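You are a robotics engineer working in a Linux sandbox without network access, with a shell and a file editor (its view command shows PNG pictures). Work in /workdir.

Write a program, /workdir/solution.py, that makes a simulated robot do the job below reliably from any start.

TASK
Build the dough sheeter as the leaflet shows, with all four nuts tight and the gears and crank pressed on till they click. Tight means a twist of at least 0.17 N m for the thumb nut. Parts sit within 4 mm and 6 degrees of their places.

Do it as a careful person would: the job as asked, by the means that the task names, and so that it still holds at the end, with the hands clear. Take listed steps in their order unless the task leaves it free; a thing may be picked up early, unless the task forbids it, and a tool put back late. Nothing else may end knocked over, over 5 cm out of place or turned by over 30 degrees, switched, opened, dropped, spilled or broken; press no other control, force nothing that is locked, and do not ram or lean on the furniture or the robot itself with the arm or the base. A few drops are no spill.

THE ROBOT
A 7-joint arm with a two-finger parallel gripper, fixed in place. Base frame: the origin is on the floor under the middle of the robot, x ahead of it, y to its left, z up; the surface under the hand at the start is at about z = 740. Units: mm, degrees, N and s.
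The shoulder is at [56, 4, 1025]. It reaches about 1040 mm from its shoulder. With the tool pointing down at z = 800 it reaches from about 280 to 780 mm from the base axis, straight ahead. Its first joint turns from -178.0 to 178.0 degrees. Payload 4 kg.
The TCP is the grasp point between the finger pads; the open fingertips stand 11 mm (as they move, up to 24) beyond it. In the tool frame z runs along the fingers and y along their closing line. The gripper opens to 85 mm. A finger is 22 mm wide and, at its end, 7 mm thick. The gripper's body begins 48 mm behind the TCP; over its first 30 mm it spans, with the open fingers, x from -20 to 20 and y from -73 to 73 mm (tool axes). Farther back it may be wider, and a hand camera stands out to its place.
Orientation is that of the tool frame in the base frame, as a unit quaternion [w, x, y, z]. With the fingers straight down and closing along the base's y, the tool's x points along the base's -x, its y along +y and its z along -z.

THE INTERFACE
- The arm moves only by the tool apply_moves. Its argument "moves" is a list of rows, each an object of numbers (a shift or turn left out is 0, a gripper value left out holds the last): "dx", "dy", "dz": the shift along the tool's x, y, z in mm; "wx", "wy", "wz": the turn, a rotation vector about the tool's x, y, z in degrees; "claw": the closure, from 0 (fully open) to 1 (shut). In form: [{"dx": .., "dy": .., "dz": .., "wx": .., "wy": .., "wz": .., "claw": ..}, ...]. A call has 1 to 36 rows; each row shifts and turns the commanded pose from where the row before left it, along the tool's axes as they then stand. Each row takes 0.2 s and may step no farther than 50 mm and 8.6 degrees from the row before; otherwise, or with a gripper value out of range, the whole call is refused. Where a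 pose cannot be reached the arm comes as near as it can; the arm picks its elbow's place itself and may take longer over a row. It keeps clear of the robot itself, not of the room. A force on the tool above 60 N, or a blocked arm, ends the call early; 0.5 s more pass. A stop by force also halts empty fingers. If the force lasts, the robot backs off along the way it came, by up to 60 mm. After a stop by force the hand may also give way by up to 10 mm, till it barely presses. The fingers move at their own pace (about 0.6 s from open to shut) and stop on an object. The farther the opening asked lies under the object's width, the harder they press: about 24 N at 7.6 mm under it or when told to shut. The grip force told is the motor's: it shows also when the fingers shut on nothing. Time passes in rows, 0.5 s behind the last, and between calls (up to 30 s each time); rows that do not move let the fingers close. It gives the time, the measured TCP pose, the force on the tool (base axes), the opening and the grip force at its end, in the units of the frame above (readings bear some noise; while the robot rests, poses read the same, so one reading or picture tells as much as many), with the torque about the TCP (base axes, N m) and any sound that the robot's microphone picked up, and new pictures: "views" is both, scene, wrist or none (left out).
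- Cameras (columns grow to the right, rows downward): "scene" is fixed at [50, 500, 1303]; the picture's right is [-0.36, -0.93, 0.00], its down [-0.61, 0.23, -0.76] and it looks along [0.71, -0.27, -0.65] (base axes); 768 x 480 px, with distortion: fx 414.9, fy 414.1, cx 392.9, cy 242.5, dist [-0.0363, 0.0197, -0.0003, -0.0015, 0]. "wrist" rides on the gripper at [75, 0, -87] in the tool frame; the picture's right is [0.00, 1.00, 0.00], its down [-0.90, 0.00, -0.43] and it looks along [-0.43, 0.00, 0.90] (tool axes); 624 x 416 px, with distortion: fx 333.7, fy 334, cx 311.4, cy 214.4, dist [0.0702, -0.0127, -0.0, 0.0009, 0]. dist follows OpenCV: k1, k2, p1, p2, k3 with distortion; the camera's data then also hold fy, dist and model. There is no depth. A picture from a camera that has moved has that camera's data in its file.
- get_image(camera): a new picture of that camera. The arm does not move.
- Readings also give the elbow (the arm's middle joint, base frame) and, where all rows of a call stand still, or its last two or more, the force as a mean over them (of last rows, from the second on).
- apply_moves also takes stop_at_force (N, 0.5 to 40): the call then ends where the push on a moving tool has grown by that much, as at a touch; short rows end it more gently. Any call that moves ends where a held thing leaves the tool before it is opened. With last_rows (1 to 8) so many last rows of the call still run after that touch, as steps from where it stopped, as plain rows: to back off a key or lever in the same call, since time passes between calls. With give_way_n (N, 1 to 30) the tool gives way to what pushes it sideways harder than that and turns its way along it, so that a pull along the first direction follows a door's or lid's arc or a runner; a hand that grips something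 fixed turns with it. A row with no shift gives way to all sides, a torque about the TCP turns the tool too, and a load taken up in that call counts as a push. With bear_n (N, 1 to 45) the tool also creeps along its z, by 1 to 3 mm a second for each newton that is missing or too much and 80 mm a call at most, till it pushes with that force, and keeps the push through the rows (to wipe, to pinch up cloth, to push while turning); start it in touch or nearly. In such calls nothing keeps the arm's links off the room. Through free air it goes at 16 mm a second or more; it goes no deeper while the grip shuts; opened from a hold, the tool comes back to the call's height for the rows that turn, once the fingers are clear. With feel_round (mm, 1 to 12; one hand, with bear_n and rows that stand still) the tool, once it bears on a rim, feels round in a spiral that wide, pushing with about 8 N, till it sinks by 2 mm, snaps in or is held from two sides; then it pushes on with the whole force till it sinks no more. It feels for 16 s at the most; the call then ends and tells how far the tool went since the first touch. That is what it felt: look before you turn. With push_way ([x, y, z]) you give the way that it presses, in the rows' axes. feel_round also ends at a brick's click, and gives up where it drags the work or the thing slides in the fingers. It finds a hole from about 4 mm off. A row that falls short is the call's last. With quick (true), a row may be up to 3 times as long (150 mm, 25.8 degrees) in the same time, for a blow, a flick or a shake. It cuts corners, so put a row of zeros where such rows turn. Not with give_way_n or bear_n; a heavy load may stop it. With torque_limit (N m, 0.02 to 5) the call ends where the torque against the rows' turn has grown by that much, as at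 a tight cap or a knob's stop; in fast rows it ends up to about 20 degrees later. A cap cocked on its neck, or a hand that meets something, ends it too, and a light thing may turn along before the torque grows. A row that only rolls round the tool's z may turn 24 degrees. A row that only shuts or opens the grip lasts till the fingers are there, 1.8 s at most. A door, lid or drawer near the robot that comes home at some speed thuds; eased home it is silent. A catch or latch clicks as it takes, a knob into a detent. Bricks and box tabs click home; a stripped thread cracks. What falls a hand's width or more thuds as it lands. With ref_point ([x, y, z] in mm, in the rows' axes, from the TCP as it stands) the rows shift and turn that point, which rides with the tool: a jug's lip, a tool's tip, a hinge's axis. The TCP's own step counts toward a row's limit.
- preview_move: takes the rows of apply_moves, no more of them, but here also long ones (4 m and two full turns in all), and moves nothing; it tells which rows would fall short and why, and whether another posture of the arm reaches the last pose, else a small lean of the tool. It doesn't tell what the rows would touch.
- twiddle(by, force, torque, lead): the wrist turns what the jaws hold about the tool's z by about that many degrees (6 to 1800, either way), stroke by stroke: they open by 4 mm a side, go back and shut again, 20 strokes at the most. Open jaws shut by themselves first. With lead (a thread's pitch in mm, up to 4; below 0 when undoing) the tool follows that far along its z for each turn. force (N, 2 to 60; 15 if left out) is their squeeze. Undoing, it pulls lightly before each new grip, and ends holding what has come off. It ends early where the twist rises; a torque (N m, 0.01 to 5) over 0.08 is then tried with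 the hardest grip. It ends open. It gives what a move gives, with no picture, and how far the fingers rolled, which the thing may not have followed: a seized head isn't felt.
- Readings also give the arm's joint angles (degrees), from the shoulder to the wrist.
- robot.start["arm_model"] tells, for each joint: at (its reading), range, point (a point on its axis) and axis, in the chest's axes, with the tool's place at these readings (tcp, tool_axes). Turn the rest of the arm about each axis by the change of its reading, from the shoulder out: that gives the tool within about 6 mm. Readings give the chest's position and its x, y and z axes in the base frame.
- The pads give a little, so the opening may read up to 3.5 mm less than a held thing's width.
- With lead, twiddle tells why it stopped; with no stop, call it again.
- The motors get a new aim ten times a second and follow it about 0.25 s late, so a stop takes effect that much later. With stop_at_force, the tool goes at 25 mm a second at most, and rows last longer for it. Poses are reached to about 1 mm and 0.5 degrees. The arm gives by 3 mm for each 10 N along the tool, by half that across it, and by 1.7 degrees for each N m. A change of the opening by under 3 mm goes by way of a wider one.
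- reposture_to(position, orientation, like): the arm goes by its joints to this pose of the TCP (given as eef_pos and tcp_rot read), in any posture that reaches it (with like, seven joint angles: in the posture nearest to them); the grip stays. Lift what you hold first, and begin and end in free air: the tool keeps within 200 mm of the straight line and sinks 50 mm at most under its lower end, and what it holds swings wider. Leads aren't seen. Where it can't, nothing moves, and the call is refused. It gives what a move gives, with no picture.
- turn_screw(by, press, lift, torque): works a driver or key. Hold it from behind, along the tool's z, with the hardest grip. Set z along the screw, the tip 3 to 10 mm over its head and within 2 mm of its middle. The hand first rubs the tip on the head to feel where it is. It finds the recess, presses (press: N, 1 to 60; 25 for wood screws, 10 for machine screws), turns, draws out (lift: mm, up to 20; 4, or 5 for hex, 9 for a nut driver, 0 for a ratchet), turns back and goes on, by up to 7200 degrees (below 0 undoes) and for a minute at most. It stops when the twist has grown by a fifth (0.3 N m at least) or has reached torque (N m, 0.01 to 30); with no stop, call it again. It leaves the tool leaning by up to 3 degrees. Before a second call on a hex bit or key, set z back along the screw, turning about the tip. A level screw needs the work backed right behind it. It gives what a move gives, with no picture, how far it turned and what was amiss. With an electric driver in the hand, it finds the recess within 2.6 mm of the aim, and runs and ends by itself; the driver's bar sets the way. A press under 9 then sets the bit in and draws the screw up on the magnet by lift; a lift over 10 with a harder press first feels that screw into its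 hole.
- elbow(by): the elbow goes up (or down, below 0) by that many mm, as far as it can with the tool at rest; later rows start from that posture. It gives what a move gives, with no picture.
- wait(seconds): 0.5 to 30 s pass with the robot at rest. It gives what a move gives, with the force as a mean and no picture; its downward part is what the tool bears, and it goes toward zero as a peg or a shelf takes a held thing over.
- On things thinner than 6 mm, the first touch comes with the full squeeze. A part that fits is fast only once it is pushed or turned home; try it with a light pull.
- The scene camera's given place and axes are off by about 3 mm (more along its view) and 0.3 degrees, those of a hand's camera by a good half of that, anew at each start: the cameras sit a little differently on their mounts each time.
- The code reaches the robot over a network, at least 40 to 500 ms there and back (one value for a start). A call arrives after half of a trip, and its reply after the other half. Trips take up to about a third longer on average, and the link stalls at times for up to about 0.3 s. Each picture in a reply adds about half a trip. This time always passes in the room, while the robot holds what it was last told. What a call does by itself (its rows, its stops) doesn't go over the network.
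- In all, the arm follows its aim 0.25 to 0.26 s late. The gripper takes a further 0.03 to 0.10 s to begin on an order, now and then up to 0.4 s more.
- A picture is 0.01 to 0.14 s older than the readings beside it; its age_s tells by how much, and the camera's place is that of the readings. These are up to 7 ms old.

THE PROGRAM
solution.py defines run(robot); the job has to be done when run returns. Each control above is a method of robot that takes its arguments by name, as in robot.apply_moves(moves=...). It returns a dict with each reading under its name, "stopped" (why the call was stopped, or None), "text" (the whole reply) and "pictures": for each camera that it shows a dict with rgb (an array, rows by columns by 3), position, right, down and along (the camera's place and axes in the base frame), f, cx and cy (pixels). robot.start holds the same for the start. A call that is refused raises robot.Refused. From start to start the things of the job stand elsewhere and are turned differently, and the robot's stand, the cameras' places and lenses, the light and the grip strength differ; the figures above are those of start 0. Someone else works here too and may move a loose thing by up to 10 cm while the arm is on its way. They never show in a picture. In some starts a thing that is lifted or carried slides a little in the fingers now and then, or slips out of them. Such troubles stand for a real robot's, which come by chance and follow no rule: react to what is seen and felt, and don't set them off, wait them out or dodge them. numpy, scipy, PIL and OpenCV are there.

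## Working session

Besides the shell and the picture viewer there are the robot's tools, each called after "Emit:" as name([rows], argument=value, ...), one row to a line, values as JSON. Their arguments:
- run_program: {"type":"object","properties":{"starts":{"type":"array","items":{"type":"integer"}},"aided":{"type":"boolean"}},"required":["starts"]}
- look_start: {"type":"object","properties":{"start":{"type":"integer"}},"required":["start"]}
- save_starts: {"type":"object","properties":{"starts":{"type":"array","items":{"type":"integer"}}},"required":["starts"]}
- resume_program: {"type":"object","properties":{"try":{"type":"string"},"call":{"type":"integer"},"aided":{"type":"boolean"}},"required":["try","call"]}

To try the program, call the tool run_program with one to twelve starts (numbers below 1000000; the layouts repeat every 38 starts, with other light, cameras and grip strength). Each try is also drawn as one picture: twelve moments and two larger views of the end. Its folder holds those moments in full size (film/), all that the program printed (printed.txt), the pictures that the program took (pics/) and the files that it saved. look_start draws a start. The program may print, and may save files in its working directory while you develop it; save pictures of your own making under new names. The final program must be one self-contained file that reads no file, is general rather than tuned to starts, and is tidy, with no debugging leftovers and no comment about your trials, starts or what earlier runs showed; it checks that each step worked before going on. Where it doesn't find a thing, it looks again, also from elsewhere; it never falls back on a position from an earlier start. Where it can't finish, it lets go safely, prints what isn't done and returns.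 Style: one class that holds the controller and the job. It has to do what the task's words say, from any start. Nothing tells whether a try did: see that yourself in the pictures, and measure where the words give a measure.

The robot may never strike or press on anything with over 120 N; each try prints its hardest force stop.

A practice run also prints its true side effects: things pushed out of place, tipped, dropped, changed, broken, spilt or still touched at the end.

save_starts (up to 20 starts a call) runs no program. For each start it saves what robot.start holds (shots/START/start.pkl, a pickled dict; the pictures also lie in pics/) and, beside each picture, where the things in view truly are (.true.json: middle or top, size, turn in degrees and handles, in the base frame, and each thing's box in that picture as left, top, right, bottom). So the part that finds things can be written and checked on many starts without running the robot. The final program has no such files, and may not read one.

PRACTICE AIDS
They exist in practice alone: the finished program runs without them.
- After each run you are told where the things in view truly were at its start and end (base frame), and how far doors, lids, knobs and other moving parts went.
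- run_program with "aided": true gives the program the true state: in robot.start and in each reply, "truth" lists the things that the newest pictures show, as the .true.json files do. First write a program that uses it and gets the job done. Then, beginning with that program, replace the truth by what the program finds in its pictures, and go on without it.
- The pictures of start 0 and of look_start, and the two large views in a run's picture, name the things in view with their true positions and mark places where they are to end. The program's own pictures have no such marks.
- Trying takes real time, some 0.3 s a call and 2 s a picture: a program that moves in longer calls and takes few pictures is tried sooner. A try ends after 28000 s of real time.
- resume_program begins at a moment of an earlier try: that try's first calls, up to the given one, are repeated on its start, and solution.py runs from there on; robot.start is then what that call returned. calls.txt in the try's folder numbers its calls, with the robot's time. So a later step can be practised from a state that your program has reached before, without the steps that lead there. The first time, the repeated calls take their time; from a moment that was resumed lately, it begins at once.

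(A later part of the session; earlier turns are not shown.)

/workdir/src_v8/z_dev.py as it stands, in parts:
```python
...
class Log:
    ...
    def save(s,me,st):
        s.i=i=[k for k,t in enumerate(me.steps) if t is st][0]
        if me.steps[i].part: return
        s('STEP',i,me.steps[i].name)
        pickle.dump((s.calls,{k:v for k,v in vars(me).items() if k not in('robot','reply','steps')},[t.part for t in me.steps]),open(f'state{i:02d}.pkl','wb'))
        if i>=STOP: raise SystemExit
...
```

```bash
cd /workdir && cat > tmp/ends2.py <<'E'
import glob,sys
from PIL import Image,ImageDraw
ds=sorted(glob.glob('runs/028_*'));W,H=312,208
for k,part in enumerate((ds[:5],ds[5:])):
    S=Image.new('RGB',(W*6,H*5))
    for i,d in enumerate(part):
        f=sorted(glob.glob(d+'/pics/*wrist.png'))
        for j,p in enumerate(f[-6:]):
            im=Image.open(p).convert('RGB').resize((W,H));ImageDraw.Draw(im).text((4,4),d[9:]+' '+p.split('/')[-1],fill=(255,255,0));S.paste(im,(j*W,i*H))
    S.save(f'tmp/gear_end{k}.png')
E
python3 tmp/ends2.py
```

```text
(no output)
```

View /workdir/tmp/gear_end0.png

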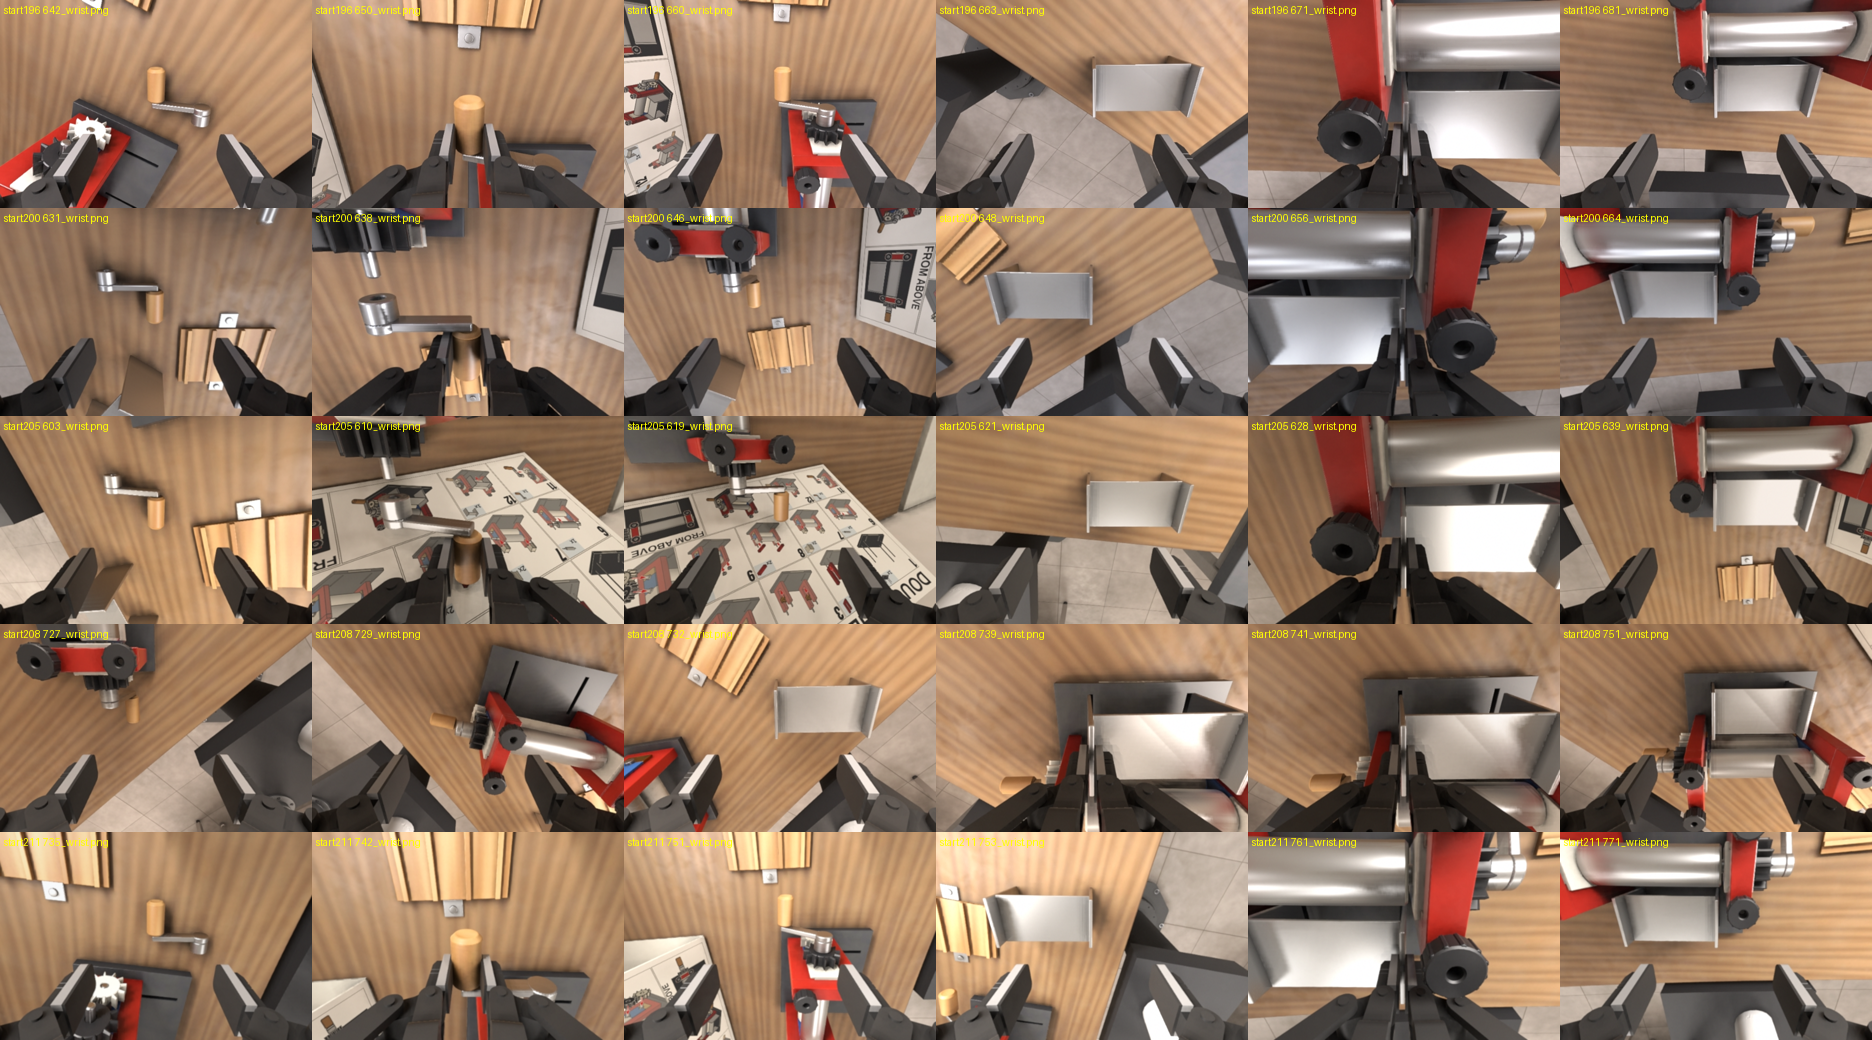

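View /workdir/tmp/gear_end1.png

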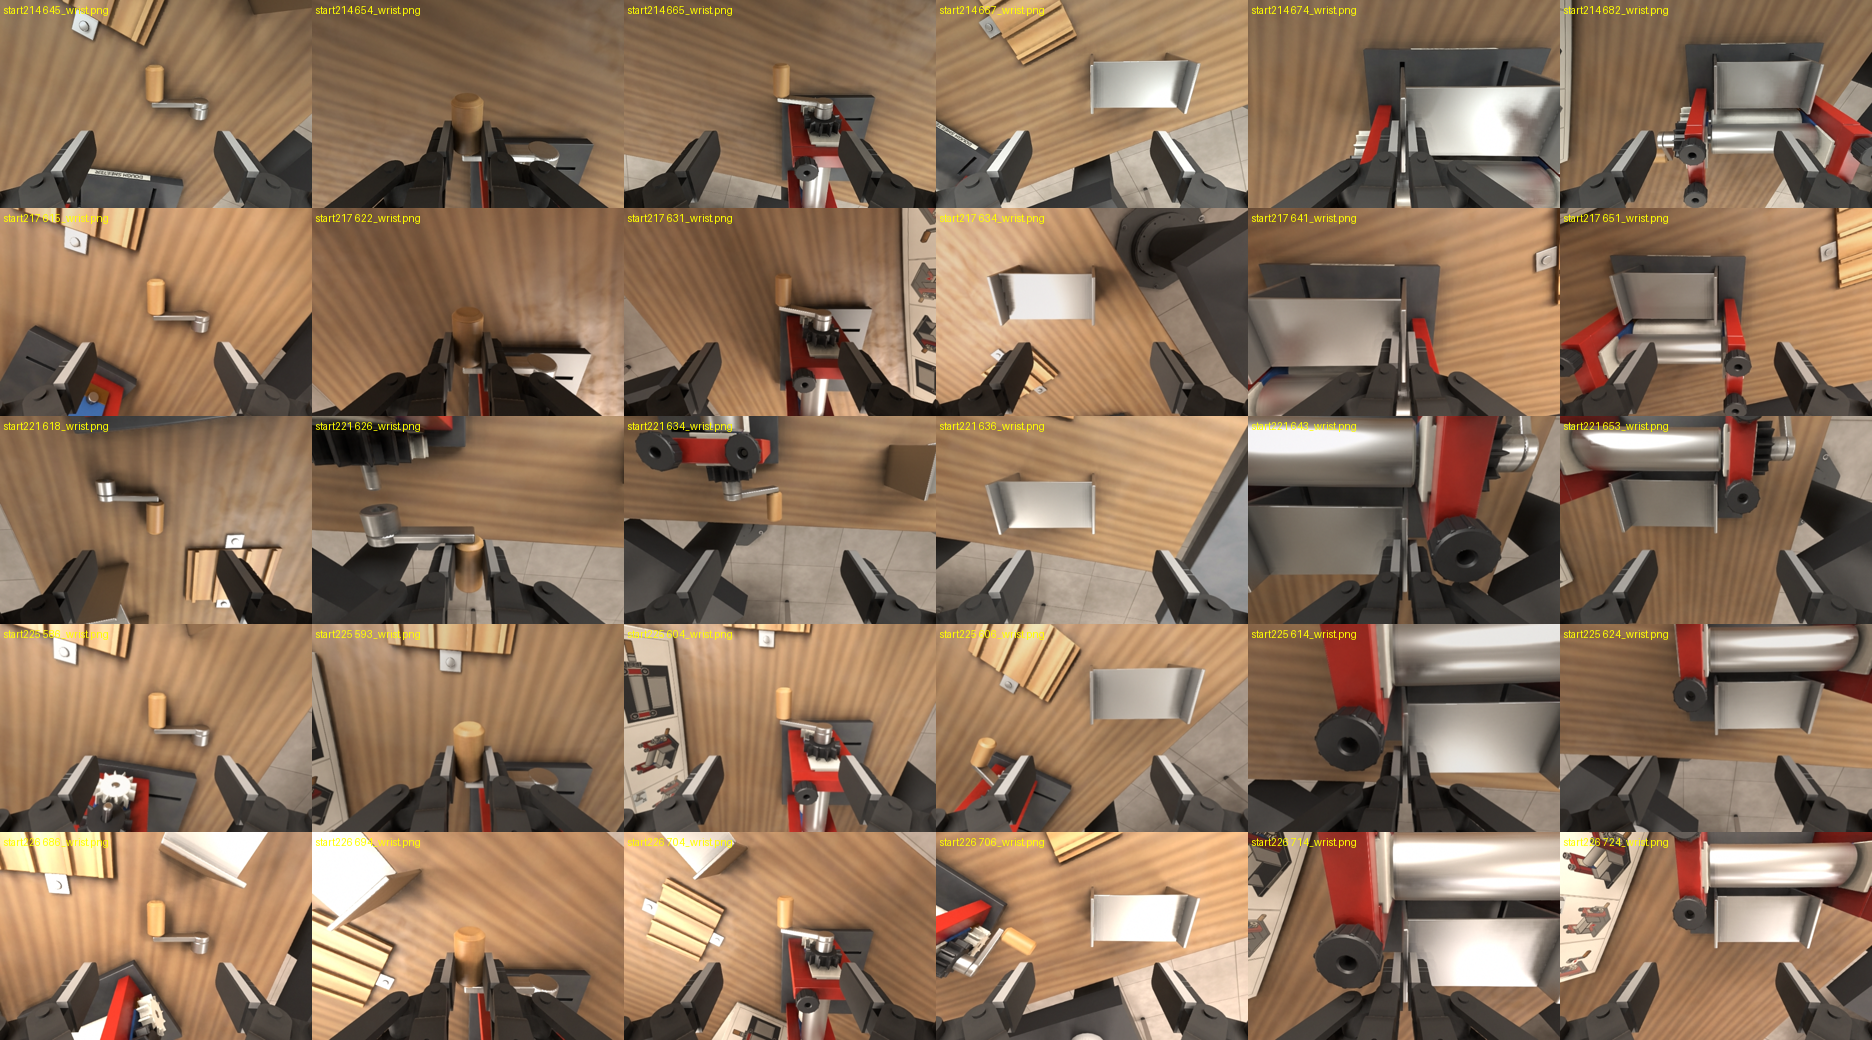

